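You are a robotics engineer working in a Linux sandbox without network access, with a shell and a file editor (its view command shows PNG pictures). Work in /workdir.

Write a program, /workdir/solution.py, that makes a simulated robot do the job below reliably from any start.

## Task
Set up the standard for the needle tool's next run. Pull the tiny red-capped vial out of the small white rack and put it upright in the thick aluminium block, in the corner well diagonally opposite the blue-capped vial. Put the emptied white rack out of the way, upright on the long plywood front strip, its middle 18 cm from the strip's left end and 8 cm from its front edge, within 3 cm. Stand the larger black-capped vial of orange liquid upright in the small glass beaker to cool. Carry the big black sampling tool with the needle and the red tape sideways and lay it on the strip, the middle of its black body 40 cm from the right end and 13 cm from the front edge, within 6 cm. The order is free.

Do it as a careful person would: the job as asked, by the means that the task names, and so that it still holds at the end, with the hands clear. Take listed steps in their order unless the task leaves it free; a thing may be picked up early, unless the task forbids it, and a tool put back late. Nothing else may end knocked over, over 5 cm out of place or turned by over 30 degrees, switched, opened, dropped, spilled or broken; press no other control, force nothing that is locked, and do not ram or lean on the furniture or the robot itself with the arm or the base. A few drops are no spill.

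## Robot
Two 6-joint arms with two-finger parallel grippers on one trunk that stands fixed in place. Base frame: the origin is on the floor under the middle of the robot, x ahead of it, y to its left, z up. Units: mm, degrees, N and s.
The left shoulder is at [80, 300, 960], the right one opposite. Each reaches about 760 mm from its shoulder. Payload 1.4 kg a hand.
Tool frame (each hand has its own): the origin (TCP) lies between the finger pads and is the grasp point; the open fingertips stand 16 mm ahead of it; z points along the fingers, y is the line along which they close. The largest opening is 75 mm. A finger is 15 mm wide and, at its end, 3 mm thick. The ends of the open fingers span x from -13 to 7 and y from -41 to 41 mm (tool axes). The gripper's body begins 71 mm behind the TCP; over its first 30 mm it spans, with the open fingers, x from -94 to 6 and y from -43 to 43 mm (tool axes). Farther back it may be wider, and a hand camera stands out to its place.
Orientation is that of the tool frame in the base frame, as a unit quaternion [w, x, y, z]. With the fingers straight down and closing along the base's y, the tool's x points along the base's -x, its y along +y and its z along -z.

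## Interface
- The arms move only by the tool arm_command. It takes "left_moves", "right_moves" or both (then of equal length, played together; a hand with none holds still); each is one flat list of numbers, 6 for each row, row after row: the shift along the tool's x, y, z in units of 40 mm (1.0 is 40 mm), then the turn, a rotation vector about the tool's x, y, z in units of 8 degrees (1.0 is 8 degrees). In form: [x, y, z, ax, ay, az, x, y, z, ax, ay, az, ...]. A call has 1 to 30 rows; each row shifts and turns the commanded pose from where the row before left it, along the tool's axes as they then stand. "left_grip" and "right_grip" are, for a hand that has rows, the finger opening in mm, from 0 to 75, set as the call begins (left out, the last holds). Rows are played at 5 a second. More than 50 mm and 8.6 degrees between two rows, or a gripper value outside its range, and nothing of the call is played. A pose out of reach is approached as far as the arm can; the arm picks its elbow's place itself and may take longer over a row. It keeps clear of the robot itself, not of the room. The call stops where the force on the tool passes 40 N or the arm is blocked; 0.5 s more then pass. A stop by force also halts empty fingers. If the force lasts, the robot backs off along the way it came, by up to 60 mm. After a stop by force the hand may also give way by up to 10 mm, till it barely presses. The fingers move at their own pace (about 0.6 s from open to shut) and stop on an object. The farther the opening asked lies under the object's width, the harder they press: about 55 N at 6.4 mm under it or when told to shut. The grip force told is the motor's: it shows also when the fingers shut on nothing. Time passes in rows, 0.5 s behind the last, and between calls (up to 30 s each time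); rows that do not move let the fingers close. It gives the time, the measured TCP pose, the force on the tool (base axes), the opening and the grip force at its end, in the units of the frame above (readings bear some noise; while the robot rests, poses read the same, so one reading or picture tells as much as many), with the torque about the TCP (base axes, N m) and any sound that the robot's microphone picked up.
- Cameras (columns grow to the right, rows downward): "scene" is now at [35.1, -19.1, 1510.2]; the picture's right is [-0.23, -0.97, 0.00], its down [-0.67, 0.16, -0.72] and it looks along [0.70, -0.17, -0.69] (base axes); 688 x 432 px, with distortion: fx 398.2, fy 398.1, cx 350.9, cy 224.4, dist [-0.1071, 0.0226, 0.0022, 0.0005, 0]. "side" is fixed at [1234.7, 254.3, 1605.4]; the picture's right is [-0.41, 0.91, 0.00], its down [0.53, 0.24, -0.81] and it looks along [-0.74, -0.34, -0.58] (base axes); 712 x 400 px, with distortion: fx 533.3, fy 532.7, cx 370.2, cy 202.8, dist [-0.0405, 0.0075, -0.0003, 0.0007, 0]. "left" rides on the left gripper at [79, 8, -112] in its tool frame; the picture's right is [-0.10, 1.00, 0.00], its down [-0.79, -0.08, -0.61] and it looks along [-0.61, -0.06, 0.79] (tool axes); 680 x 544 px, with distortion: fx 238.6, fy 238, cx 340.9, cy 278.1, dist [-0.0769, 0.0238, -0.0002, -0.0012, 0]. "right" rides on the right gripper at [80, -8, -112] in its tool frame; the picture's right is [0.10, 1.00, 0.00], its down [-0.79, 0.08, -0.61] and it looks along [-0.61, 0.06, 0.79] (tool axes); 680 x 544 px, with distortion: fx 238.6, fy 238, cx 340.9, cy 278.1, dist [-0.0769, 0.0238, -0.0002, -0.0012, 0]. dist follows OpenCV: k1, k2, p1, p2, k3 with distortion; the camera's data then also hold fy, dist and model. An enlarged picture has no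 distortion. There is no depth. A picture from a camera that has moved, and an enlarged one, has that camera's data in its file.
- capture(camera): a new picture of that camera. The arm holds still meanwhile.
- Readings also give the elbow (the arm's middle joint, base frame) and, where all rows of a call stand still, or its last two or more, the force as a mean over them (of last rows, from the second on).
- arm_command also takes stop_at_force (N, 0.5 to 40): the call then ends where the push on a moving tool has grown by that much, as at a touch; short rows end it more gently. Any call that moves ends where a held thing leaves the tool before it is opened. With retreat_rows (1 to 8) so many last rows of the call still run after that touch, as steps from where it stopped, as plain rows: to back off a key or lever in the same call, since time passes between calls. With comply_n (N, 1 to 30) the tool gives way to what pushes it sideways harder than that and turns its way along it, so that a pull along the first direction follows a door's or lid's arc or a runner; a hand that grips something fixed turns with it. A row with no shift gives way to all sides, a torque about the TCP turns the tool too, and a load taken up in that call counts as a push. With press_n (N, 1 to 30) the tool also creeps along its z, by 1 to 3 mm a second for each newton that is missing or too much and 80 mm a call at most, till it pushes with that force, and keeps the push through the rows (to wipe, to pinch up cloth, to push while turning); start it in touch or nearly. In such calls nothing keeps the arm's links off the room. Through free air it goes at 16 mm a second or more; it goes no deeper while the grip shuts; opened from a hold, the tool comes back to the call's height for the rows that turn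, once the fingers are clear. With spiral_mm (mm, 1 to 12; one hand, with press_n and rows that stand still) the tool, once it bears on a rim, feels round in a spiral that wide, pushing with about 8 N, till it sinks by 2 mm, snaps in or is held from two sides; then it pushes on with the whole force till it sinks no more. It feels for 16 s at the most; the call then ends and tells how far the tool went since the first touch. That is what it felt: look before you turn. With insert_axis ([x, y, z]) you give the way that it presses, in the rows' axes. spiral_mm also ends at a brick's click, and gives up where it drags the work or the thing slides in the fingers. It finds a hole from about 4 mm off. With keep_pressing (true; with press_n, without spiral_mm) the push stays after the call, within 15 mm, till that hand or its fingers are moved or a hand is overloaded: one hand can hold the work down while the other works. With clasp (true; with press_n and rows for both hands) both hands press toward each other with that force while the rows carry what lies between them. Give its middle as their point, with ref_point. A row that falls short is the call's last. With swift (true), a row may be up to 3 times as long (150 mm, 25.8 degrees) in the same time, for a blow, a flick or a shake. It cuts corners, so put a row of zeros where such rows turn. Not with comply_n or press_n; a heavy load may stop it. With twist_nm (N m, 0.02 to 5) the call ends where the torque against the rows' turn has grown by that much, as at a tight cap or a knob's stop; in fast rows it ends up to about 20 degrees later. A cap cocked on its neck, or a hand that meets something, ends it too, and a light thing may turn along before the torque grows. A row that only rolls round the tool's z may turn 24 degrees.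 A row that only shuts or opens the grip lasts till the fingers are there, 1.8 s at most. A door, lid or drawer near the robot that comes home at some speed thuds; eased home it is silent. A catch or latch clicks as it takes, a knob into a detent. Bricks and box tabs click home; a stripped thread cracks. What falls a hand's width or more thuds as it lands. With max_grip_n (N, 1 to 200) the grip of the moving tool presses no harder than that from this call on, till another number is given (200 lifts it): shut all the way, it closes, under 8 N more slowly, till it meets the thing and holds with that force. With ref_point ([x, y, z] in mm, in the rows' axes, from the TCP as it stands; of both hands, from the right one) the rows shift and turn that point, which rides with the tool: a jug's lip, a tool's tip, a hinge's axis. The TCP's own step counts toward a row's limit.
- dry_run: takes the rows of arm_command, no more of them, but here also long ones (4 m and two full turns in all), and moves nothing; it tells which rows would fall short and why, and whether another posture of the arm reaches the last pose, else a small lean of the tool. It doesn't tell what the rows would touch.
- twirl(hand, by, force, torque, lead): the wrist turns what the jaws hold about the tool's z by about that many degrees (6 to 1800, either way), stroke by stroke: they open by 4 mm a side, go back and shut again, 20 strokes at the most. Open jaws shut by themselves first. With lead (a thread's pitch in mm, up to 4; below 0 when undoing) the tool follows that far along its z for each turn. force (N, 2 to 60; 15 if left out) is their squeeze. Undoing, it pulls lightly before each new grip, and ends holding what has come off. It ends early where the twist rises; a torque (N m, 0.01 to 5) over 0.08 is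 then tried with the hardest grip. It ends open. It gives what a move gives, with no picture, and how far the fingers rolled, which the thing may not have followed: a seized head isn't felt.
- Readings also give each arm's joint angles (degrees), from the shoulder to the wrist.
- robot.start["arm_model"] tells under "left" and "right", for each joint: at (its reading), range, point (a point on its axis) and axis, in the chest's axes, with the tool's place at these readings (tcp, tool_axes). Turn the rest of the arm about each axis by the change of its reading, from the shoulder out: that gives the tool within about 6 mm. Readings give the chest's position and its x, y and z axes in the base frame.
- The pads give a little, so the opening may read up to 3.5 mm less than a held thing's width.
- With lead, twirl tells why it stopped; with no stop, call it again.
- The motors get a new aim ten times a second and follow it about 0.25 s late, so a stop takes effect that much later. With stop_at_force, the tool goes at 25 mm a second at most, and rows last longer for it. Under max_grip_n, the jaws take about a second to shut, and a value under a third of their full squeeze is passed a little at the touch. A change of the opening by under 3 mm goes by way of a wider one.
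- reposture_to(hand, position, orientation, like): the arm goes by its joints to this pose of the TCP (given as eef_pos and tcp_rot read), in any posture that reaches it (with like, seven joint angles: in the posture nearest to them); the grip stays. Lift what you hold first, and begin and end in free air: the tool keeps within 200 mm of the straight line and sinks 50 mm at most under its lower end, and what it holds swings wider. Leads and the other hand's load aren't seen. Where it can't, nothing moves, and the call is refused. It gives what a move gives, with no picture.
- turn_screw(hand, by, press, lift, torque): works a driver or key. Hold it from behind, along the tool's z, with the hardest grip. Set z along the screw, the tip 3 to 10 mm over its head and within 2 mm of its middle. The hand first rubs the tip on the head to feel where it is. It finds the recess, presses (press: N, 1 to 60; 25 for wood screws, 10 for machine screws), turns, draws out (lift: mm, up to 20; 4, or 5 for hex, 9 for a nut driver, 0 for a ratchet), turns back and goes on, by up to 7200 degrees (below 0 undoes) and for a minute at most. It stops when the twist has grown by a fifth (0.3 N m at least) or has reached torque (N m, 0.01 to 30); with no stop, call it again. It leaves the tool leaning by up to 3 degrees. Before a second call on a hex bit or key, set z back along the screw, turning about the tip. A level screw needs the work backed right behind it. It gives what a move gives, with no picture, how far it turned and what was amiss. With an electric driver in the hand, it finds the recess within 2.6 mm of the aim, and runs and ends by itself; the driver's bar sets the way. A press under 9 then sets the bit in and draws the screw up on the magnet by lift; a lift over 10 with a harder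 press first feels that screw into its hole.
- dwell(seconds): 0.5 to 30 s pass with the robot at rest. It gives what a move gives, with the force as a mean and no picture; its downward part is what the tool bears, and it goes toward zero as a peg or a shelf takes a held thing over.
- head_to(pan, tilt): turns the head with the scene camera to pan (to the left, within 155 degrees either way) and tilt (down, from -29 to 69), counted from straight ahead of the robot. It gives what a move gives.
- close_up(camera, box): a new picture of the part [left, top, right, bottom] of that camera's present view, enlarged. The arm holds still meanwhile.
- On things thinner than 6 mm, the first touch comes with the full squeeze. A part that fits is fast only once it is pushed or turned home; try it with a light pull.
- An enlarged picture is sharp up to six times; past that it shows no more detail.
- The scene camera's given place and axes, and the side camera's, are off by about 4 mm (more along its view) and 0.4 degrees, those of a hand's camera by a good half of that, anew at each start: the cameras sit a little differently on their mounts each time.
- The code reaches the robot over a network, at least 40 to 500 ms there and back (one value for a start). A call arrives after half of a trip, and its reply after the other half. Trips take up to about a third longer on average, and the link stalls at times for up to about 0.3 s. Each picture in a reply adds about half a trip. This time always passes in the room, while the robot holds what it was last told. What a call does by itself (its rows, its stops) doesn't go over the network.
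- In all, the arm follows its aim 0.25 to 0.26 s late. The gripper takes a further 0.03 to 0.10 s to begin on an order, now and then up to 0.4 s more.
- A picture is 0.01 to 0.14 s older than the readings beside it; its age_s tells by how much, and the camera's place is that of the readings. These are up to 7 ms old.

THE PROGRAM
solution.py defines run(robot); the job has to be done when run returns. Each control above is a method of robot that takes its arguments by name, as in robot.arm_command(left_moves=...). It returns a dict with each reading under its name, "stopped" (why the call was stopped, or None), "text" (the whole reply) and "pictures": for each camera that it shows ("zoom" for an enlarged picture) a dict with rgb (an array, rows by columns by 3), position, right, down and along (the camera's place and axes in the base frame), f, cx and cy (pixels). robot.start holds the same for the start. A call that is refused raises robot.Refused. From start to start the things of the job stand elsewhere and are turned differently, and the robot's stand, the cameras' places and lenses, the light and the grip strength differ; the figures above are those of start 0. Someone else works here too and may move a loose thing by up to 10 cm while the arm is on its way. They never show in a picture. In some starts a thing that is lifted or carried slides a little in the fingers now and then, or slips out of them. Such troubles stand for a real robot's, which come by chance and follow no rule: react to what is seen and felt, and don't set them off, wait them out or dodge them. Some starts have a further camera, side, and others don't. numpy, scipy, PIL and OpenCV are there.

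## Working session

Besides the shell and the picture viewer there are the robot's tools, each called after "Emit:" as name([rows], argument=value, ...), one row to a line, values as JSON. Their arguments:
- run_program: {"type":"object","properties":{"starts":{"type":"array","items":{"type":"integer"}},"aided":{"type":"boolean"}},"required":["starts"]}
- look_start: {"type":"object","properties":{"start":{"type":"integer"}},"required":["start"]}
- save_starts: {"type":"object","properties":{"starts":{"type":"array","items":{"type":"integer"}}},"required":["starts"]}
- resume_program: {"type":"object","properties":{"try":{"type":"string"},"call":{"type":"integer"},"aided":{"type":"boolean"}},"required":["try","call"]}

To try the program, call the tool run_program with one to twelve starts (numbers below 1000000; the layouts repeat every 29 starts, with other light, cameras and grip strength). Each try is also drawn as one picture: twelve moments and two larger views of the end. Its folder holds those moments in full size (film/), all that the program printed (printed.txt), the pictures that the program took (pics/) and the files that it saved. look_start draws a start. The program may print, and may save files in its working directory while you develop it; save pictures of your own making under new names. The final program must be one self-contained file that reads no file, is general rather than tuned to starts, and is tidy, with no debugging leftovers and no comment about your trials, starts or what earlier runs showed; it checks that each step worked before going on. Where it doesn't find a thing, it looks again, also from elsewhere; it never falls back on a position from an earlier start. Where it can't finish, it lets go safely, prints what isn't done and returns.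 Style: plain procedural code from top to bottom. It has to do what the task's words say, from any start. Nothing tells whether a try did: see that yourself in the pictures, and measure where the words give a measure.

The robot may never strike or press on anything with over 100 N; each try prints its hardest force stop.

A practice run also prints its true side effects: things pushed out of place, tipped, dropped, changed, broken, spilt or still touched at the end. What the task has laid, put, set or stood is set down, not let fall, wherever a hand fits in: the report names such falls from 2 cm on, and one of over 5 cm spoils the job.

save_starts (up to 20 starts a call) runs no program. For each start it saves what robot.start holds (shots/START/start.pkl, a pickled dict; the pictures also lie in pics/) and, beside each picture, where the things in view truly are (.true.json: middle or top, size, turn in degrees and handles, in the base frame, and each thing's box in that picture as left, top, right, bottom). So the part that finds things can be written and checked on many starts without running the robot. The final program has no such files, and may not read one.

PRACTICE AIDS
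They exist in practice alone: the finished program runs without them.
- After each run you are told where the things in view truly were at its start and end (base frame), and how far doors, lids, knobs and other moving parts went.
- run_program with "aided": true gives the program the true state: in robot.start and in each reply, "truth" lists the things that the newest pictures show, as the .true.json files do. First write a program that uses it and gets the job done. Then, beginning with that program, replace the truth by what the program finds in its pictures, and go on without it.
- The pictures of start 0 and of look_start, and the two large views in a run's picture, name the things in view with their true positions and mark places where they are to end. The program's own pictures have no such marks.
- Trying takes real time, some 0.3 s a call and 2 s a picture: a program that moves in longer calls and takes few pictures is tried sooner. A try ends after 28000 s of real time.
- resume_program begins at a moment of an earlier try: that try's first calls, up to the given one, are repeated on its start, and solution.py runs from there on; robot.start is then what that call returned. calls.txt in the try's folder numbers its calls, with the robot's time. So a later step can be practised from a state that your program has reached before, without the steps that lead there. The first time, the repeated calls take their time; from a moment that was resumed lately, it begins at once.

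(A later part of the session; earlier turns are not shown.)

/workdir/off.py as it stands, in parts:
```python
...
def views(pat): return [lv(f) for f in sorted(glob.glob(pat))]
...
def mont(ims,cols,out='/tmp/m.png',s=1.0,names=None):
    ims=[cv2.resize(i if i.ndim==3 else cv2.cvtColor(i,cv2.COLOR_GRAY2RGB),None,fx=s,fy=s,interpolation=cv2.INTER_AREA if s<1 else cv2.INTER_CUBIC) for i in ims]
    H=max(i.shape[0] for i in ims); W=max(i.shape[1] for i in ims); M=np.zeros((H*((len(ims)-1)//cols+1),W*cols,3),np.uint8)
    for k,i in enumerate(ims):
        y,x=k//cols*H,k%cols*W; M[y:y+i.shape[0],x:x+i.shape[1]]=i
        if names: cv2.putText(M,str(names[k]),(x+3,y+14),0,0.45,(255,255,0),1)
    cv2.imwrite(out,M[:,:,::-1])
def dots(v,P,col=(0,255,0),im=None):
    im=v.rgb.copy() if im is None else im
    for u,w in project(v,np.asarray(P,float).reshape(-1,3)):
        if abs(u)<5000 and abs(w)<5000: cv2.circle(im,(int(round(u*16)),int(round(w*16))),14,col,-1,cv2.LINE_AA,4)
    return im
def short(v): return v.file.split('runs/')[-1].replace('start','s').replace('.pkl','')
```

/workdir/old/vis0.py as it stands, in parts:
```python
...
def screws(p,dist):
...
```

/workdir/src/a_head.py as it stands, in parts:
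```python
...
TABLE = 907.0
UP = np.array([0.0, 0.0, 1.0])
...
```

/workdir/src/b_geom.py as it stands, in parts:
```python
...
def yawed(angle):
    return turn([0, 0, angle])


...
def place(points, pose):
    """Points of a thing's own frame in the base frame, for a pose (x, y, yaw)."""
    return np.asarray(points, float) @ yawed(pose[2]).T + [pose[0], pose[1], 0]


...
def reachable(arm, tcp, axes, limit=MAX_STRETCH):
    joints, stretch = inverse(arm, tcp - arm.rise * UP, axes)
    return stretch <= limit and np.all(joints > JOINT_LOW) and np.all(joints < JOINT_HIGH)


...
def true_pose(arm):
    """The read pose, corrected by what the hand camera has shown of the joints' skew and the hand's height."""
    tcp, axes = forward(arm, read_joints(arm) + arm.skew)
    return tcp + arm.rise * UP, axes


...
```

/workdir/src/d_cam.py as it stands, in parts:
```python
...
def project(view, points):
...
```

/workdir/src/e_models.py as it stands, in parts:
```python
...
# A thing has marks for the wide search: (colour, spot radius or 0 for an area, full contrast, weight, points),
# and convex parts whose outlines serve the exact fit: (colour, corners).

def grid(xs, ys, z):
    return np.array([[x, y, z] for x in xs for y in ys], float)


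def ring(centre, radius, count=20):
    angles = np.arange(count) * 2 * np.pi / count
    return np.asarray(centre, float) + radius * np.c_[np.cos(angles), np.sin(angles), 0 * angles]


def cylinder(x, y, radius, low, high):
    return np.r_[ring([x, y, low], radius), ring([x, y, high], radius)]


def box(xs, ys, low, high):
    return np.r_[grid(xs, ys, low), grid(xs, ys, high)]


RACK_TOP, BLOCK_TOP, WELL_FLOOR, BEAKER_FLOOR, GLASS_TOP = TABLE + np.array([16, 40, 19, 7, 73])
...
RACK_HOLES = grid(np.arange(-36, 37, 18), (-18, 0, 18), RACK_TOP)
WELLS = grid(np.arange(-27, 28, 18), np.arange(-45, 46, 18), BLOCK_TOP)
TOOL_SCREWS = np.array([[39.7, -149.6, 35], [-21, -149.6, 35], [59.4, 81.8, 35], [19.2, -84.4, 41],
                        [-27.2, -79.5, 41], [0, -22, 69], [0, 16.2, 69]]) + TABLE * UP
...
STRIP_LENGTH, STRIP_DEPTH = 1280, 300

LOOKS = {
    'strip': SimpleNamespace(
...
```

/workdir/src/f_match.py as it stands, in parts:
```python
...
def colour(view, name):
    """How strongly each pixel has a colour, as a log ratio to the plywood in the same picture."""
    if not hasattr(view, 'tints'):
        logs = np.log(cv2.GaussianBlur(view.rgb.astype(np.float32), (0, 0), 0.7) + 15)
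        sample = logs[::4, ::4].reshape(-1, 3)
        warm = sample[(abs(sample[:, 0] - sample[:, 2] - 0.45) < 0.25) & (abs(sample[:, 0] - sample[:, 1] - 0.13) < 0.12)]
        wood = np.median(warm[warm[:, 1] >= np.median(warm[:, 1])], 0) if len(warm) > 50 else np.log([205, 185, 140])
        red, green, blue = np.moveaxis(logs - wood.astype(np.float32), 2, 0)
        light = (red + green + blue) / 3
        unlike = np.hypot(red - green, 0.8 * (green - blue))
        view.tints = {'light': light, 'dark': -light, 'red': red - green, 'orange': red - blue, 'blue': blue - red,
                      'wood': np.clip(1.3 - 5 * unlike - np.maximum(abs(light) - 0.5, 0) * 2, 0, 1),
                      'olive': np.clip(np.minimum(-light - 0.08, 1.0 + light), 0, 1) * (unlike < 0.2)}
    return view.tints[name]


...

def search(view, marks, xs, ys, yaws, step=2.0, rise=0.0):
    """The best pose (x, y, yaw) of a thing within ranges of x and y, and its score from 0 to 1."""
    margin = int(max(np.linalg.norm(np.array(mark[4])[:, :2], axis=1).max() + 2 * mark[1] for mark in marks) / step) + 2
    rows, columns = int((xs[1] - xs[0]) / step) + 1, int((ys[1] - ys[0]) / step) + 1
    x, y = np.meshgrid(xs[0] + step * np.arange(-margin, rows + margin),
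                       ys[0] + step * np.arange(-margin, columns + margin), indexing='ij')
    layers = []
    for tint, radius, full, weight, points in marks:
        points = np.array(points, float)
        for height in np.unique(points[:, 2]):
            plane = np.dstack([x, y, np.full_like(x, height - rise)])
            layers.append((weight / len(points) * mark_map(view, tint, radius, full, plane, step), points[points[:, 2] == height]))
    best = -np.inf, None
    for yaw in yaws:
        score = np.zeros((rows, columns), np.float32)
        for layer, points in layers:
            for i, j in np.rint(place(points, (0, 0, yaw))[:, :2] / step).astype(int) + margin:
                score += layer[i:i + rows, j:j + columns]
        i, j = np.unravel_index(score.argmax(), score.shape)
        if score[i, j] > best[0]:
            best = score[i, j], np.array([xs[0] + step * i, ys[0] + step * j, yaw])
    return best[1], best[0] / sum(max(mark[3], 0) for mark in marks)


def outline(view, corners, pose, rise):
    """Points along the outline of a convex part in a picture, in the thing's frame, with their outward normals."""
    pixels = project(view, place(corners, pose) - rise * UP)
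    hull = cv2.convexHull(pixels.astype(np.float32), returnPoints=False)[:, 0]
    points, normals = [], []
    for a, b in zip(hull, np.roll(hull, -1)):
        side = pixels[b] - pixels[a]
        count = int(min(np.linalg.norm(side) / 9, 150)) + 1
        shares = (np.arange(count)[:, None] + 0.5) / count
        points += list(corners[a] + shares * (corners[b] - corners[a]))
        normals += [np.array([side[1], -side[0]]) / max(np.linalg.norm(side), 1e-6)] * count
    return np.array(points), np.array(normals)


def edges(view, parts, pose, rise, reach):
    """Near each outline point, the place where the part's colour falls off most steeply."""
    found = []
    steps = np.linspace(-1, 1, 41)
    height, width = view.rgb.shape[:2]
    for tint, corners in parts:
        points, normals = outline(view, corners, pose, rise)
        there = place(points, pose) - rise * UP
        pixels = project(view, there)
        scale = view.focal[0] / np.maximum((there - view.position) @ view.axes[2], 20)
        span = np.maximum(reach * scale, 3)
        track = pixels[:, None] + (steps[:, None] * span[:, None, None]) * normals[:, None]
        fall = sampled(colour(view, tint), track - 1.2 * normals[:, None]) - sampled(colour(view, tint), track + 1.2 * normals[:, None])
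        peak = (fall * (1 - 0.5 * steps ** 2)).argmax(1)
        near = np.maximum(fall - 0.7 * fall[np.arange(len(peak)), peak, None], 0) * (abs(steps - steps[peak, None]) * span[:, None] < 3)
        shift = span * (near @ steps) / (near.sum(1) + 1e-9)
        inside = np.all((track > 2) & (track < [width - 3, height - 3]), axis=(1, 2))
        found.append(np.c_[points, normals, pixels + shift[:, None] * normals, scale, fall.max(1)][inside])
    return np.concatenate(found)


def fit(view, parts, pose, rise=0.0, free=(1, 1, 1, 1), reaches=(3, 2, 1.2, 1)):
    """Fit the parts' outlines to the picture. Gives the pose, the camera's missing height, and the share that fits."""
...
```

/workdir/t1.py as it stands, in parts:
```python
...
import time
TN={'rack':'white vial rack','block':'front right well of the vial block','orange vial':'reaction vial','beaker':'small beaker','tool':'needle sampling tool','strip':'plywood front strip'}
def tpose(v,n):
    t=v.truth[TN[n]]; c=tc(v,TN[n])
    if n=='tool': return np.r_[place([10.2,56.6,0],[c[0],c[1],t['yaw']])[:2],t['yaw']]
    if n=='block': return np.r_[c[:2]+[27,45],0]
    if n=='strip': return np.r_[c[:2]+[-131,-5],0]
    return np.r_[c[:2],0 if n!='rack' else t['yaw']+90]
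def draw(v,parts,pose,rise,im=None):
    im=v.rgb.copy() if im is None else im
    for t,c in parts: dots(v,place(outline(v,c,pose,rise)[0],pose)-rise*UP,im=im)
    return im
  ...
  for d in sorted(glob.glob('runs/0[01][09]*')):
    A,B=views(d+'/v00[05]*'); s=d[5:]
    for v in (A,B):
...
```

```bash
cd /workdir; cat > t2.py <<'EOF'
exec(open('t1.py').read().split("if __name__")[0])
# dimensions from hand zooms
ims=[]
for d in sorted(glob.glob('runs/0[01][09]*')):
    out=d[5:]
    for tag,n in [('vial','orange vial'),('beaker','beaker'),('rack','rack'),('block','block'),('tool','tool')]:
        F,Z=views(d+'/v*_%s_[lr]*'%tag)[:2]; L=LOOKS[n]; T=tpose(F,n)
        yaws=[0] if len(L.yaws)==1 else T[2]+np.arange(-6,7,2)
        res=[search(F,L.marks,T[0]+np.array([-40,40]),T[1]+np.array([-40,40]),yaws,2,r)+(r,) for r in (-15,-10,-5,0,5,10,15)]
        p,sc,r=max(res,key=lambda a:a[1])
        q,r2,sh=fit(F,L.parts,p,r,free=(1,1,len(L.yaws)>1,n!='beaker'),reaches=(4,2,1.5))
        q3,r3,sh3=fit(Z,L.parts,q,r2,free=(1,1,len(L.yaws)>1,n!='beaker'))
        print(d[5:],'%-12s'%n,p-T,r,'%.2f |'%sc,q-T,'%.1f %.2f |'%(r2,sh),q3-T,'%.1f %.2f'%(r3,sh3))
        if d.endswith('22'): ims.append(draw(Z,L.parts,q3,r3))
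mont(ims,3,s=0.75)
EOF
python t2.py
```

```text
009_start0 orange vial  [8. 0. 0.] 0 1.00 | [0.3 2.3 0. ] -8.5 0.50 | [-2.7  4.9  0. ] -10.7 0.38
009_start0 beaker       [2. 2. 0.] -10 0.79 | [0.5 2.1 0. ] -10.0 0.44 | [0.3 3.8 0. ] -10.0 0.43
009_start0 rack         [ 8. -2.  0.] -5 0.82 | [13.7 -1.7 -0.1] -2.6 0.89 | [ 8.8 -0.4  0.1] -5.7 0.92
009_start0 block        [10. -2.  0.] -5 0.98 | [15.6 -1.7  0. ] -2.9 0.47 | [12.6 -1.9 -0.1] -3.6 0.35
009_start0 tool         [ 2. 20. -6.] 15 0.60 | [13.  19.1 -7.2] 25.1 0.29 | [15.9 17.4 -8.1] 25.8 0.18
010_start11 orange vial  [-40.  18.   0.] -10 1.00 | [-19.4  12.5   0. ] 6.0 0.44 | [-22.   12.9   0. ] 3.8 0.43
010_start11 beaker       [4. 8. 0.] 5 0.78 | [5.1 8.2 0. ] 5.0 0.81 | [5.4 7.9 0. ] 5.0 0.59
010_start11 rack         [-18.  12.   0.] -5 0.87 | [-3.2 11.1 -0.2] 4.1 0.93 | [-5.8 11.5  0. ] 2.3 0.92
010_start11 block        [-4. 10.  0.] 5 1.07 | [-4.3 11.1  0.1] 4.6 0.47 | [-5.2 11.6 -0. ] 3.7 0.36
010_start11 tool         [-2. -8.  2.] -5 0.65 | [-5.4 -6.8 -0.2] -4.2 0.48 | [-6.8 -6.3 -0.1] -5.3 0.57
010_start15 orange vial  [-34.  14.   0.] -5 0.98 | [-15.8   7.9   0. ] 3.7 0.50 | [-18.4   9.    0. ] 1.6 0.40
010_start15 beaker       [-12.   8.   0.] 5 0.77 | [-9.8  8.   0. ] 5.0 0.59 | [-10.6   8.    0. ] 5.0 0.35
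010_start15 rack         [-10.   6.   0.] 5 0.88 | [-7.7  7.4 -0.2] 7.8 0.93 | [-9.5  7.6 -0.1] 6.3 0.93
010_start15 block        [-2.  4.  0.] 10 1.11 | [-6.9  6.   0. ] 8.7 0.44 | [-7.5  6.6 -0.1] 7.8 0.35
010_start15 tool         [-18.  10.   0.] 15 0.50 | [-12.4  12.9   1. ] 23.3 0.23 | [-13.1  14.5   1.4] 23.5 0.18
010_start16 orange vial  [-22.   4.   0.] -15 1.00 | [-17.5   4.    0. ] -14.1 0.29 | [ 4.3 -0.2  0. ] 1.3 0.44
010_start16 beaker       [10. -6.  0.] 0 0.80 | [11.  -6.2  0. ] 0.0 0.91 | [11.3 -6.2  0. ] 0.0 0.64
010_start16 rack         [10. -4.  0.] 0 0.82 | [ 7.4 -2.7 -0. ] -1.9 0.95 | [ 5.4 -2.6  0.1] -3.3 0.94
010_start16 block        [10. -4.  0.] 0 1.01 | [14.  -3.7  0.3] 0.9 0.47 | [ 6.5 -3.1 -0.2] -2.2 0.43
010_start16 tool         [-8. -4.  0.] -5 0.64 | [-6.5 -4.  -0.1] -2.8 0.48 | [-9.1 -4.7 -0.1] -4.5 0.51
010_start22 orange vial  [-40.  -6.   0.] -15 1.00 | [-30.7  -8.4   0. ] -11.7 0.40 | [-28.7  -8.2   0. ] -11.0 0.35
010_start22 beaker       [  0. -12.   0.] 5 0.79 | [  1.4 -13.3   0. ] 5.0 0.84 | [  1.6 -13.2   0. ] 5.0 0.33
010_start22 rack         [ -6. -10.   0.] 0 0.88 | [-0.4 -9.9 -0.1] 4.1 0.94 | [-2.  -9.8  0.1] 2.8 0.94
010_start22 block        [  2. -12.   0.] 5 0.99 | [  3.1 -11.1   0.4] 6.1 0.47 | [ -3.8 -11.3   0.1] 0.7 0.56
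010_start22 tool         [10.  2.  2.] 15 0.63 | [9.7 2.9 1.1] 14.4 0.24 | [9.1 2.5 1.3] 13.1 0.20
010_start28 orange vial  [-16.   6.   0.] -15 1.00 | [-16.1   4.8   0. ] -17.0 0.40 | [-17.    4.9   0. ] -18.7 0.32
010_start28 beaker       [14.  4.  0.] -5 0.80 | [15.6  2.1  0. ] -5.0 0.84 | [15.5  1.3  0. ] -5.0 0.38
010_start28 rack         [16. -2.  0.] 0 0.87 | [13.6 -0.5 -0.1] -2.6 0.92 | [10.6  0.2 -0. ] -4.6 0.91
010_start28 block        [10.  4. -2.] -5 0.70 | [18.9  2.6  0.1] -1.7 0.49 | [20.9  2.  -0.5] -0.9 0.29
010_start28 tool         [2. 4. 0.] 0 0.55 | [-0.9  2.1  0.2] -0.9 0.46 | [-2.1  1.6  0.1] -2.9 0.45
```

View /tmp/m.png

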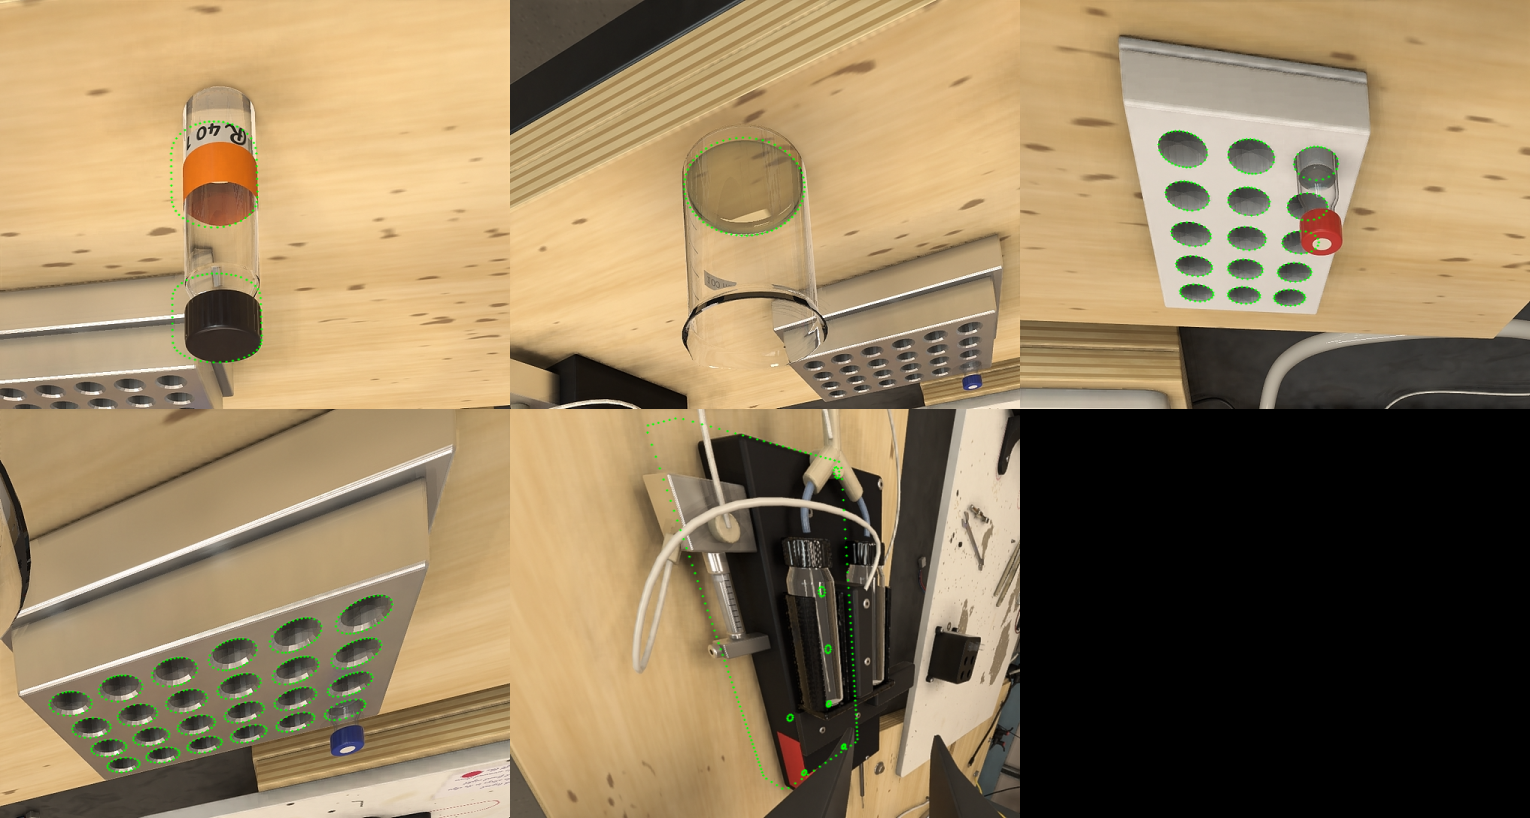

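```bash
cd /workdir; cat > t3.py <<'EOF'
exec(open('t1.py').read().split("if __name__")[0])
from scipy.optimize import minimize
def cost(v,parts,p,r,reach=1.0):
    f=edges(v,parts,p,r,reach); g=((project(v,place(f[:,:3],p)-r*UP)-f[:,5:7])*f[:,3:5]).sum(1)/f[:,7]
    return np.mean(1/(1+(g/0.15)**2)*(f[:,8]>0.05))
D=sorted(glob.glob('runs/0[01][09]*'))
def start(d,tag,n,rs):
    F,Z=views(d+'/v*_%s_[lr]*'%tag)[:2]; L=LOOKS[n]; T=tpose(F,n)
    p,sc=search(F,L.marks,T[0]+np.array([-30,30]),T[1]+np.array([-30,30]),[T[2]],2,rs)
    return F,Z,p,T
RS=dict(zip(D,[-5,3,7,-3,3,-4]))
for n,tag,mk,vals in [('rack','rack',lambda r:[('dark',ring(h,r)) for h in RACK_HOLES],[6.1,6.3,6.4,6.5,6.6,6.7]),('block','block',lambda r:[('dark',ring(h,r)) for h in WELLS],[6.8,7,7.2,7.4,7.6,7.8]),
   ('beaker','beaker',lambda r:[('dark',ring([0,0,914],r,32))],[24,24.5,25,25.5,26])]:
    for d in D[1:5]:
        F,Z,p,T=start(d,tag,n,RS[d]); s=''
        for x in vals:
            q,r,sh=fit(F,mk(x),p,RS[d],free=(1,1,n!='beaker',n!='beaker'),reaches=(4,2,1.5)); q,r,sh=fit(Z,mk(x),q,r,free=(1,1,n!='beaker',n!='beaker'),reaches=(2,1,1,.7)); s+=' | %.1f: %.2f x%.1f z%.1f'%(x,cost(Z,mk(x),q,r),q[0]-T[0],r)
        print(n,d[-2:],s)
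for d in D[:4]:
    F,Z,p,T=start(d,'vial','orange vial',RS[d])
    mk=lambda a:[('dark',cylinder(0,0,a[0],a[1],980)),('orange',cylinder(0,0,a[2],a[3],a[4]))]
    a=np.array([10.5,969,10.5,932,943]); q,r,sh=fit(Z,mk(a),p,RS[d],free=(1,1,0,0),reaches=(8,6,4,3,2))
    for reach in (3,2,1,1):
        x=minimize(lambda x:-cost(Z,mk(np.r_[10.5,x[3:]]),np.r_[x[:2],0],x[2],reach),np.r_[q[:2],r,a[1:]],method='Powell',options=dict(maxfev=500,xtol=.05)).x
        a=np.r_[10.5,x[3:]]; q,r,sh=fit(Z,mk(a),np.r_[x[:2],0],x[2],free=(1,1,0,1),reaches=(reach,reach))
    print(d[-2:],a,q-T,r,cost(Z,mk(a),q,r),sh)
EOF
python t3.py
```

```text
rack 11  | 6.1: 0.64 x-6.8 z1.8 | 6.3: 0.83 x-5.8 z2.3 | 6.4: 0.67 x-5.4 z2.6 | 6.5: 0.53 x-4.7 z3.0 | 6.6: 0.44 x-4.1 z3.4 | 6.7: 0.38 x-3.4 z3.8
rack 15  | 6.1: 0.58 x-10.4 z5.8 | 6.3: 0.88 x-9.6 z6.3 | 6.4: 0.73 x-9.2 z6.5 | 6.5: 0.55 x-8.6 z6.9 | 6.6: 0.45 x-8.0 z7.3 | 6.7: 0.37 x-7.4 z7.7
rack 16  | 6.1: 0.60 x4.4 z-3.8 | 6.3: 0.89 x5.3 z-3.3 | 6.4: 0.76 x5.7 z-3.1 | 6.5: 0.58 x6.4 z-2.7 | 6.6: 0.47 x7.1 z-2.3 | 6.7: 0.40 x7.8 z-1.9
rack 22  | 6.1: 0.53 x-2.9 z2.3 | 6.3: 0.87 x-2.0 z2.8 | 6.4: 0.83 x-1.7 z3.0 | 6.5: 0.62 x-1.1 z3.4 | 6.6: 0.49 x-0.5 z3.8 | 6.7: 0.40 x0.2 z4.2
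block 11  | 6.8: 0.49 x-4.1 z2.5 | 7.0: 0.21 x-4.7 z3.7 | 7.2: 0.21 x-10.1 z1.4 | 7.4: 0.22 x-9.2 z1.9 | 7.6: 0.22 x-8.4 z2.3 | 7.8: 0.23 x-7.7 z2.6
block 15  | 6.8: 0.19 x-3.3 z9.3 | 7.0: 0.17 x-2.8 z9.7 | 7.2: 0.20 x-12.8 z5.2 | 7.4: 0.21 x-12.1 z5.6 | 7.6: 0.21 x-11.4 z6.0 | 7.8: 0.22 x-10.9 z6.3
block 16  | 6.8: 0.25 x6.9 z-2.3 | 7.0: 0.26 x5.0 z-2.9 | 7.2: 0.23 x3.8 z-3.4 | 7.4: 0.15 x11.3 z0.1 | 7.6: 0.13 x14.2 z1.5 | 7.8: 0.12 x20.2 z3.9
block 22  | 6.8: 0.47 x-4.6 z0.5 | 7.0: 0.50 x-4.2 z0.7 | 7.2: 0.15 x2.4 z4.8 | 7.4: 0.14 x7.0 z7.2 | 7.6: 0.13 x6.1 z6.7 | 7.8: 0.12 x8.2 z8.0
beaker 11  | 24.0: 0.24 x3.2 z3.0 | 24.5: 0.34 x3.2 z3.0 | 25.0: 0.38 x3.5 z3.0 | 25.5: 0.32 x3.9 z3.0 | 26.0: 0.36 x4.5 z3.0
beaker 15  | 24.0: 0.33 x-7.0 z7.0 | 24.5: 0.36 x-6.6 z7.0 | 25.0: 0.27 x-6.4 z7.0 | 25.5: 0.20 x-8.9 z7.0 | 26.0: 0.23 x-9.2 z7.0
beaker 16  | 24.0: 0.29 x7.8 z-3.0 | 24.5: 0.44 x8.5 z-3.0 | 25.0: 0.32 x8.4 z-3.0 | 25.5: 0.31 x9.3 z-3.0 | 26.0: 0.19 x7.3 z-3.0
beaker 22  | 24.0: 0.30 x-0.6 z3.0 | 24.5: 0.37 x-0.1 z3.0 | 25.0: 0.29 x0.1 z3.0 | 25.5: 0.28 x-0.6 z3.0 | 26.0: 0.20 x-2.2 z3.0
t0 [ 10.5 967.4  10.  931.6 941.1] [1.2 3.  0. ] -5.929581109061744 0.4696164838900563 0.59375
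11 [ 10.5 971.4  12.1 930.7 936.4] [-17.7  12.7   0. ] 5.939396506050604 0.3984222038143032 0.62
15 [ 10.5 967.1  10.2 931.6 940.9] [-14.9   7.4   0. ] 6.031186730524548 0.4936395075740637 0.5980392156862745
16 [ 10.5 967.4  10.2 931.7 941.1] [-0.6  0.8  0. ] -4.320977597402577 0.5058500852078905 0.6597938144329897
```

```bash
cd /workdir; cat > t4.py <<'EOF'
exec(open('t1.py').read().split("if __name__")[0])
ims=[]
for d,x,z in [('runs/010_start11',-4.1,2.5),('runs/010_start22',-4.4,0.6)]:
    F,Z=views(d+'/v*_block_[lr]*')[:2]; T=tpose(F,'block'); L=LOOKS['block']
    p,sc=search(F,L.marks,T[0]+np.array([-30,30]),T[1]+np.array([-30,30]),[0],2,3)
    mk=[('dark',ring(h,6.8)) for h in WELLS]
    q,r,sh=fit(F,mk,p,3,reaches=(4,2,1.5)); q,r,sh=fit(Z,mk,q,r,reaches=(2,1,1,.7))
    g=np.stack(np.meshgrid(np.arange(45,-45,-1/6),np.arange(66,-66,-1/6),indexing='ij'),-1)
    P=place(np.dstack([g,np.full(g.shape[:2],947-r)]),q); im=cv2.remap(Z.rgb,*project(Z,P).astype(np.float32).transpose(2,0,1),cv2.INTER_CUBIC)
    for h in WELLS[::2]:
        for a in ring(h,6.8,12): cv2.circle(im,(int((66-a[1])*6),int((45-a[0])*6)),1,(0,255,0),-1)
    ims.append(im)
mont(ims,2)
EOF
python t4.py
```

```text
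(no output)
```

View /tmp/m.png

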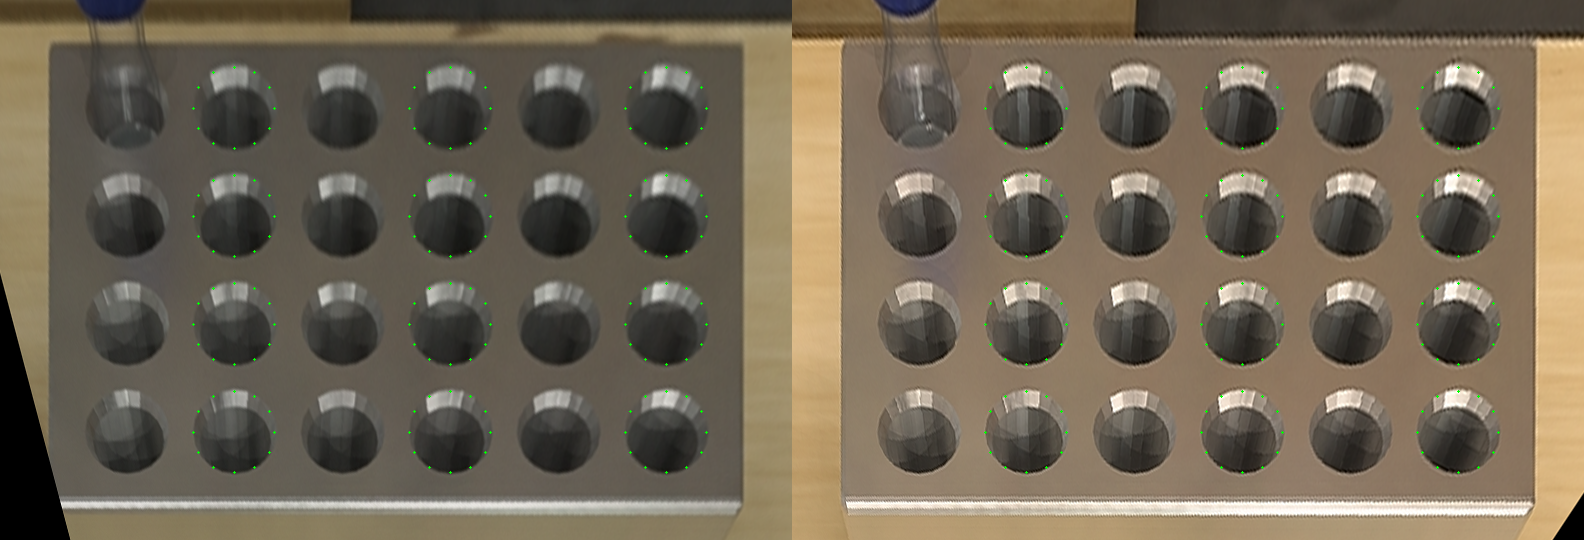

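```bash
cd /workdir; python - <<'EOF'
import re
s=open('src/b_geom.py').read()
s=s.replace("tcp - arm.rise * UP","tcp - arm.shift").replace("tcp + arm.rise * UP","tcp + arm.shift").replace("rise=0.0","shift=np.zeros(3)").replace("and the hand's height","and the hand's place")
open('src/b_geom.py','w').write(s)
s=open('src/c_move.py').read().replace("arm.rise * UP","arm.shift"); open('src/c_move.py','w').write(s)
s=open('src/f_match.py').read()
s=s.replace('''def outline(view, corners, pose, rise):
    """Points along the outline of a convex part in a picture, in the thing's frame, with their outward normals."""
''','''def outline(view, corners, facing, pose, rise):
    """Points along the outline of a convex part in a picture, in the thing's frame, with their outward normals."""
''').replace('''    return np.array(points), np.array(normals)
''','''    points, normals = np.array(points), np.array(normals)
    middle = corners.mean(0)
    toward = ((view.position - place(middle, pose)) @ yawed(pose[2]))[:2]
    outward = (points - middle)[:, :2]
    cosine = outward @ toward / (np.linalg.norm(outward, axis=1) * np.linalg.norm(toward) + 1e-9)
    wanted = (cosine >= facing[0]) & (cosine <= facing[1])
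    return points[wanted], normals[wanted]
''').replace('''    for tint, corners in parts:
        points, normals = outline(view, corners, pose, rise)
''','''    for tint, corners, facing in parts:
        points, normals = outline(view, corners, facing, pose, rise)
        if not len(points):
            continue
''')
open('src/f_match.py','w').write(s)
s=open('src/e_models.py').read()
i=s.index('LOOKS = {')
s=s[:i].replace("(colour, corners).","(colour, corners, which side of it counts).")+'''ALL_ROUND, NEAR_SIDE, FAR_SIDE = (-1, 1), (0.1, 1), (-1, -0.7)


def strip_end(side):
    """The strip seen from the front corner of its left (1) or right (-1) end."""
    inward = -side * np.array([10, 60, 150, 250, 350])
    return SimpleNamespace(
        yaws=np.arange(-4, 5, 2), good=0.5,
        marks=[('wood', 0, 1, 1, grid((10, 60, 120), inward[:2], TABLE)), ('wood', 0, 1, 1, grid([8], inward, TABLE - 30)),
               ('wood', 0, 1, -1, grid((20, 60, 120), (12 * side, 40 * side), TABLE)),
               ('wood', 0, 1, -1, grid([-10], inward, TABLE - 35))],
        parts=[('wood', box((0, STRIP_DEPTH), (0, -side * STRIP_LENGTH), TABLE - 35, TABLE), ALL_ROUND)])


TOOL_DARK = np.r_[grid((-38, 58), (-105, -60, -15, 30, 78), TABLE + 34), grid((15, 58), [-146], TABLE + 34),
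                  grid((-38, 10, 58), (-146, 78), TABLE + 5)]
TOOL_BESIDE = np.concatenate([grid(xs, ys, z) for z in (TABLE, TABLE + 34)
                              for xs, ys in (((-58, 78), (-140, -110, 75)), ((-35, 20), (-168, 100)))])
TOOL_RED = grid((-40, -20), (-140, -127), TABLE + 34)
TOOL_PARTS = [('dark', box((-46.5, 66), (-156, 88), TABLE, TABLE + 34), ALL_ROUND),
              *(('light', ring(screw, 3), ALL_ROUND) for screw in TOOL_SCREWS)]
LOOKS = {
    'left end': strip_end(1),
    'right end': strip_end(-1),
    'rack': SimpleNamespace(
        yaws=np.arange(-90, 90, 3), good=0.6,
        marks=[('dark', 6, 0.35, 1, RACK_HOLES),
               ('blue', 0, 0.3, 1, grid((-45, -9, 9, 45), (-27, -9, 9, 27), RACK_TOP)),
               ('blue', 0, 0.3, -1, np.r_[grid((-40, 0, 40), (-42, 42), TABLE + 8), grid((-62, 62), (-20, 0, 20), TABLE + 8)])],
        parts=[('dark', ring(hole, 6.3), ALL_ROUND) for hole in RACK_HOLES]),
    'block': SimpleNamespace(
        yaws=np.arange(-90, 90, 3), good=0.4,
        marks=[('dark', 6, 0.3, 1, WELLS),
               ('dark', 6, 0.3, -0.4, np.r_[grid((-45, 45), (-45, -9, 9, 45), BLOCK_TOP), grid((-27, 27), (-63, 63), BLOCK_TOP)])],
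        parts=[part for well in WELLS for part in (
            ('dark', ring(well, 6.9), NEAR_SIDE), ('light', ring(well, 6.9), FAR_SIDE),
            ('dark', ring(well - 0.8 * UP, 6.3), FAR_SIDE))]),
    'orange vial': SimpleNamespace(
        yaws=[0], good=0.5,
        marks=[('dark', 11, 1.5, 1, [[0, 0, GLASS_TOP - 6]]), ('orange', 11, 0.9, 1, [[0, 0, TABLE + 30]])],
        parts=[('dark', cylinder(0, 0, 10.5, GLASS_TOP - 12.5, GLASS_TOP), ALL_ROUND),
               ('orange', cylinder(0, 0, 10.2, TABLE + 24.6, TABLE + 34), ALL_ROUND)]),
    'beaker': SimpleNamespace(
        yaws=[0], good=0.5,
        marks=[('dark', 3, 0.2, 1, ring([0, 0, GLASS_TOP], 29, 16)),
               ('olive', 0, 0.15, 2, np.r_[ring([0, 0, BEAKER_FLOOR], 21, 12), ring([0, 0, BEAKER_FLOOR], 10, 4)]),
               ('bare', 0, 1, 1, ring([0, 0, BEAKER_FLOOR], 36, 16)),
               ('olive', 0, 0.15, -1, ring([0, 0, BEAKER_FLOOR], 36, 16))],
        parts=[('dark', ring([0, 0, BEAKER_FLOOR], 24.7, 32), ALL_ROUND)]),
    'tool': SimpleNamespace(
        yaws=np.arange(-180, 180, 3), good=0.35, parts=TOOL_PARTS,
        marks=[('dark', 0, 1.3, 1, TOOL_DARK), ('dark', 0, 1.3, -1, TOOL_BESIDE), ('red', 0, 0.6, 1, TOOL_RED)],
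        close_marks=[('dark', 0, 1.3, 1, TOOL_DARK), ('red', 0, 0.6, 0.5, TOOL_RED), ('light', 3, 0.6, 2, TOOL_SCREWS)]),
}

'''
open('src/e_models.py','w').write(s)
s=open('src/f_match.py').read()
s=s.replace("""                      'olive':""","""                      'bare': np.clip(2 - 8 * abs(light), 0, 1) * (unlike < 0.2),
                      'olive':""")
open('src/f_match.py','w').write(s)
s=open('t1.py').read().replace("for t,c in parts: dots(v,place(outline(v,c,pose,rise)[0],pose)","for t,c,f in parts: dots(v,place(outline(v,c,f,pose,rise)[0],pose)").replace("    if n=='strip': return np.r_[c[:2]+[-131,-5],0]\n","    if n=='left end': return np.r_[c[:2]+[-131,635],0]\n    if n=='right end': return np.r_[c[:2]+[-131,-645],0]\n").replace("'strip':'plywood front strip'","'left end':'plywood front strip','right end':'plywood front strip'")
open('t1.py','w').write(s)
EOF
cat > t2.py <<'EOF'
exec(open('t1.py').read().split("if __name__")[0])
def cost(v,parts,p,r,reach=1.0):
    f=edges(v,parts,p,r,reach); g=((project(v,place(f[:,:3],p)-r*UP)-f[:,5:7])*f[:,3:5]).sum(1)/f[:,7]
    return np.mean(1/(1+(g/0.15)**2)*(f[:,8]>0.05))
for d in sorted(glob.glob('runs/0[01][09]*')):
    A,B=views(d+'/v00[05]*'); s=d[-7:]
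    for n,v,xs,ys in [('left end',A,(300,700),(350,750)),('right end',B,(300,700),(-950,-550)),('beaker',A,(400,800),(-300,620)),('orange vial',A,(400,800),(-300,620))]:
        L=LOOKS[n]; T=tpose(v,n); p,sc=search(v,L.marks,xs,ys,L.yaws,3); q,r,sh=fit(v,L.parts,p,free=(1,1,len(L.yaws)>1,0),reaches=(8,5,3))
        s+=' | %s %.2f %s %.2f'%(n[:6],sc,q-T,sh)
    print(s, 'false beaker %.2f'%search(A,LOOKS['beaker'].marks,(400,800),(-600,tpose(A,'beaker')[1]-50),[0],3)[1])
    for tag,n in [('vial','orange vial'),('block','block'),('tool','tool')]:
        F,Z=views(d+'/v*_%s_[lr]*'%tag)[:2]; L=LOOKS[n]; T=tpose(F,n)
        yaws=[0] if len(L.yaws)==1 else T[2]+np.arange(-2,3,2)
        res=[search(F,getattr(L,'close_marks',L.marks),T[0]+np.array([-40,40]),T[1]+np.array([-40,40]),yaws,2,r)+(r,) for r in range(-12,13,3)]
        p,sc,r=max(res,key=lambda a:a[1]-0.0004*a[2]**2)
        q,r2,sh=fit(F,L.parts,p,r,free=(1,1,len(L.yaws)>1,1),reaches=(5,4,2,1.5) if n!='block' else (2,2,1.5))
        q3,r3,sh3=fit(Z,L.parts,q,r2,free=(1,1,len(L.yaws)>1,1),reaches=(2,1.2,1,.7))
        print('    %-12s'%n,p-T,r,'%.2f |'%sc,q-T,'%.1f %.2f |'%(r2,sh),q3-T,'%.1f %.2f c%.2f'%(r3,sh3,cost(Z,L.parts,q3,r3)))
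EOF
python t2.py
```

```text
_start0 | left e 1.00 [-2.8 -3.   0.1] 0.89 | right  0.82 [-3.4 -6.2  0.2] 0.78 | beaker 0.72 [ 0.4 -3.3  0. ] 0.97 | orange 0.44 [-3.7 -4.6  0. ] 0.77 false beaker 0.55
    orange vial  [-4.  4.  0.] -6 0.71 | [4.9 1.5 0. ] -3.1 0.60 | [2.7 2.5 0. ] -4.8 0.55 c0.46
    block        [14. -2.  0.] -3 0.98 | [ 8.8 -0.3  0.2] -6.7 0.63 | [7.  0.2 0.2] -7.9 0.68 c0.57
    tool         [2. 2. 0.] -3 0.61 | [ 0.8  3.3 -0.3] -3.8 0.59 | [-0.9  2.8  0.3] -4.3 0.37 c0.19
start11 | left e 0.96 [ 3.7 -5.6 -0.4] 0.90 | right  0.82 [-5.6 -8.7 -0.2] 0.84 | beaker 0.70 [ 2.1 -7.1  0. ] 0.88 | orange 0.41 [-0.1 -8.   0. ] 0.77 false beaker 0.46
    orange vial  [-36.  16.   0.] -3 0.78 | [-16.9  11.3   0. ] 9.7 0.50 | [-16.   11.7   0. ] 10.7 0.53 c0.43
    block        [-8. 10.  0.] 3 1.07 | [-3.4 10.3  0.1] 2.9 0.58 | [-4.  10.5  0.1] 2.5 0.67 c0.59
    tool         [ 0. -8.  0.] -3 0.72 | [-5.9 -6.7 -0.3] -4.6 0.53 | [-6.9 -6.3 -0.1] -5.3 0.55 c0.36
start15 | left e 1.00 [-5.   1.9 -0. ] 0.88 | right  0.87 [-2.   6.7  0. ] 0.80 | beaker 0.72 [-0.9  2.2  0. ] 0.94 | orange 0.46 [-6.2  0.7  0. ] 0.77 false beaker 0.55
    orange vial  [-28.  12.   0.] 0 0.73 | [-12.3   6.4   0. ] 8.4 0.67 | [-14.2   7.2   0. ] 6.8 0.55 c0.47
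    block        [2. 4. 0.] 12 1.12 | [-6.4  5.7  0.1] 6.8 0.64 | [-6.7  5.8  0.1] 6.4 0.62 c0.55
    tool         [ 2.  0. -2.] -3 0.56 | [-1.6 -0.4 -1. ] -5.0 0.53 | [-2.6 -0.5 -1.1] -6.5 0.33 c0.13
start16 | left e 0.99 [-2.5  3.7 -0. ] 0.92 | right  0.81 [-3.8 -3.9  0. ] 0.83 | beaker 0.75 [-0.6 -2.2  0. ] 0.94 | orange 0.40 [-4.  -2.3  0. ] 0.77 false beaker 0.49
    orange vial  [-6.  2.  0.] -6 0.77 | [1.5 0.2 0. ] -2.8 0.65 | [-0.5  0.8  0. ] -4.3 0.59 c0.50
    block        [10. -4.  0.] 0 1.01 | [ 6.  -2.3  0.1] -3.9 0.78 | [ 5.5 -2.1  0.1] -4.4 0.67 c0.56
    tool         [-4. -4.  0.] -3 0.62 | [-6.7 -3.8 -0.1] -3.0 0.50 | [-8.2 -3.6 -0.1] -3.8 0.46 c0.29
start22 | left e 0.78 [-4.5  8.8 -0.2] 0.84 | right  0.42 [226.5   6.1   1.2] 0.15 | beaker 0.67 [-3.   1.1  0. ] 0.84 | orange 0.44 [-6.5  0.6  0. ] 0.80 false beaker 0.50
    orange vial  [-20.  -8.   0.] -3 0.78 | [-9.1 -9.5  0. ] 1.4 0.62 | [-10.1  -9.1   0. ] 0.5 0.53 c0.45
    block        [  4. -12.   0.] 6 1.00 | [ -3.8 -10.8   0.1] 1.7 0.77 | [ -4.6 -11.1   0.1] 0.5 0.73 c0.57
    tool         [12.  6. -2.] 6 0.55 | [15.1  2.8  3.9] 9.7 0.36 | [15.5  2.3  4.1] 10.7 0.23 c0.09
start28 | left e 0.88 [-8.9  8.6  0.5] 0.90 | right  0.84 [5.1 9.3 0.5] 0.82 | beaker 0.69 [-2.7  8.1  0. ] 0.94 | orange 0.45 [-6.1  6.8  0. ] 0.77 false beaker 0.46
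    orange vial  [-6.  4.  0.] -9 0.76 | [4.1 2.1 0. ] -5.3 0.65 | [4.3 2.4 0. ] -5.0 0.55 c0.48
    block        [16.  2.  2.] -3 0.69 | [13.2  3.   0.3] -4.9 0.57 | [11.7  3.4 -0.1] -5.9 0.47 c0.36
    tool         [2. 4. 0.] 0 0.64 | [ 3.6  2.7 -0.1] 1.1 0.52 | [ 5.6  2.9 -1. ] 0.8 0.41 c0.13
```

```bash
cd /workdir; cat > t4.py <<'EOF'
exec(open('t1.py').read().split("if __name__")[0])
ims=[]
for d,tag,n,k in [('runs/010_start11','vial','orange vial',0),('runs/010_start22','tool','tool',0),('runs/010_start22','tool','tool',2),('runs/010_start15','tool','tool',2)]:
        F,Z=views(d+'/v*_%s_[lr]*'%tag)[k:k+2]; L=LOOKS[n]; T=tpose(F,n)
        yaws=[0] if len(L.yaws)==1 else [T[2]]
        res=[search(F,getattr(L,'close_marks',L.marks),T[0]+np.array([-40,40]),T[1]+np.array([-40,40]),yaws,2,r)+(r,) for r in range(-12,13,3)]
        p,sc,r=max(res,key=lambda a:a[1]-0.0004*a[2]**2)
        q,r2,sh=fit(F,L.parts,p,r,free=(1,1,0,1),reaches=(5,5,5,4,2,1.5))
        q3,r3,sh3=fit(Z,L.parts,q,r2,free=(1,1,0,1),reaches=(3,3,2,1.2,1,.7)); print(p-T,r,q3-T,r3,sh3)
        ims.append(draw(Z,L.parts,q3,r3))
mont(ims,2)
EOF
python t4.py
```

```text
[-36.  16.   0.] -3 [-16.   11.7   0. ] 10.717328226683879 0.5384615384615384
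[ 2. 10.  0.] -3 [8.  8.9 0. ] 0.07342800501147767 0.2007168458781362
[ 34. -10.   0.] -9 [ 31.5 -12.2   0. ] -9.540214438121275 0.3305785123966942
[-2. -2.  0.] -6 [-2.4 -3.7  0. ] -3.1600755311867865 0.3438735177865613
```

View /tmp/m.png

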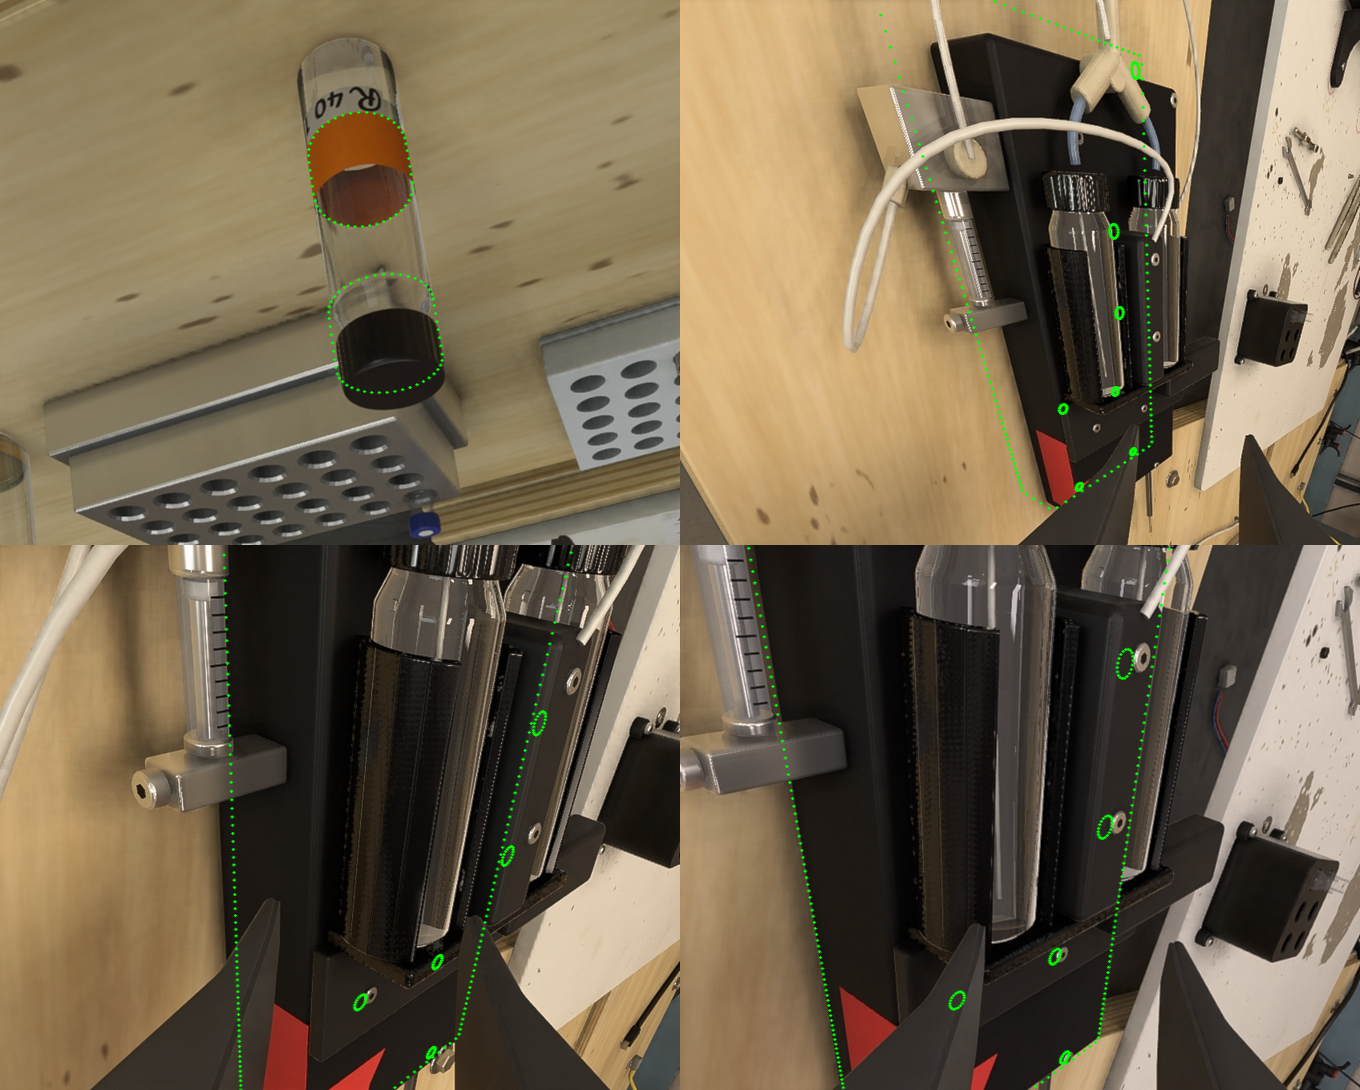

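```bash
cd /workdir; grep "look right" runs/010*/log.txt | cut -c6-; cat > t4.py <<'EOF'
exec(open('t1.py').read().split("if __name__")[0])
exec(open('old/vis0.py').read().split('def fixed')[0])
for d in sorted(glob.glob('runs/0[01][09]*')):
    for Z in views(d+'/v*_tool_rightZ*'):
        T=tpose(Z,'tool'); X=place(TOOL_SCREWS,T); uv=screws(dict(rgb=Z.rgb,f=Z.focal[0]),np.linalg.norm(Z.position-X[5]))
        g=np.arange(-24,24.1,1.5); G=np.stack(np.meshgrid(g,g,g),-1).reshape(-1,3)
        dd=np.linalg.norm(project(Z,X[None]+G[:,None])[:,:,None]-uv,axis=3).min(2); s=Z.focal[0]/200*1.5; t=G[(1/(1+(dd/s)**2)).sum(1).argmax()]
        D=np.linalg.norm(project(Z,X+t)[:,None]-uv,axis=2); ok=D.min(1)<2*s; j=D.argmin(1)
        r=least_squares(lambda t:(project(Z,X[ok]+t)-uv[j[ok]]).ravel(),t)
        print(short(Z),len(uv),r.x,ok*1,np.abs(r.fun).max().round(1))
EOF
python t4.py
```

```text
010_start11/log.txt:60 look right [-0.2  0.9 -2.4] [-0.4  0.5  0.5  0.8 -1.2  1.7]
010_start11/log.txt:66 look right [0.4 0.1 0.3] [-0.4  0.5  0.5  0.8 -0.8  1.8]
010_start15/log.txt:60 look right [ 0.6  1.2 -2. ] [-0.3  0.2  0.2  0.4 -0.9  1.7]
010_start15/log.txt:62 look right [ 0.1  0.2 -0.3] [-0.3  0.2  0.2  0.4 -1.   1.9]
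010_start16/log.txt:61 look right [-3.   2.2  0.8] [ 0.1  0.7  0.7  1.2 -0.9 -2.1]
010_start16/log.txt:67 look right [-0.   0.3  0.2] [ 0.1  0.7  0.7  1.3 -0.7 -2.2]
010_start22/log.txt:68 look right [ 2.7 -5.5 -2. ] [-0.3 -1.5 -1.5 -2.7 -0.5  2.2]
010_start22/log.txt:75 look right [-0.1  0.1  0.2] [-0.2 -1.5 -1.5 -2.7 -0.4  2. ]
010_start28/log.txt:60 look right [1.3 0.8 0.1] [-0.   0.1  0.1  0.3  1.1  1.1]
010_start28/log.txt:67 look right [ 0.  -0.   0.1] [0.  0.1 0.1 0.2 1.2 1. ]
009_s0/v016_tool_rightZ 58 [3.1 2.9 3. ] [0 0 0 1 1 1 1] 1.3
009_s0/v018_tool_rightZ 18 [4.  1.5 2.5] [1 0 0 1 1 1 1] 1.7
010_s11/v016_tool_rightZ 40 [-1.6 -8.3  3.8] [1 1 1 1 1 1 0] 1.3
010_s11/v018_tool_rightZ 16 [-2.  -6.7  4.4] [0 0 0 1 1 0 0] 0.9
010_s15/v016_tool_rightZ 46 [-0.4 -0.4  4.9] [1 0 1 1 1 1 1] 2.4
010_s15/v018_tool_rightZ 22 [-2.2 -1.7  6.2] [1 0 0 1 0 1 1] 4.0
010_s16/v016_tool_rightZ 44 [-2.2 -3.7  2.2] [1 1 0 1 1 1 1] 0.9
010_s16/v018_tool_rightZ 16 [-4.  -5.1  1.4] [0 0 0 1 1 1 0] 0.8
010_s22/v016_tool_rightZ 42 [18.1 -0.  18.8] [1 0 1 1 1 1 1] 0.6
010_s22/v018_tool_rightZ 33 [20.5 -0.4 19.8] [0 0 0 0 1 1 1] 0.1
010_s28/v016_tool_rightZ 44 [0.8 4.2 2.2] [0 1 1 1 0 1 1] 0.9
010_s28/v018_tool_rightZ 18 [2.2 2.5 2.1] [0 0 0 1 1 1 1] 1.4
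```

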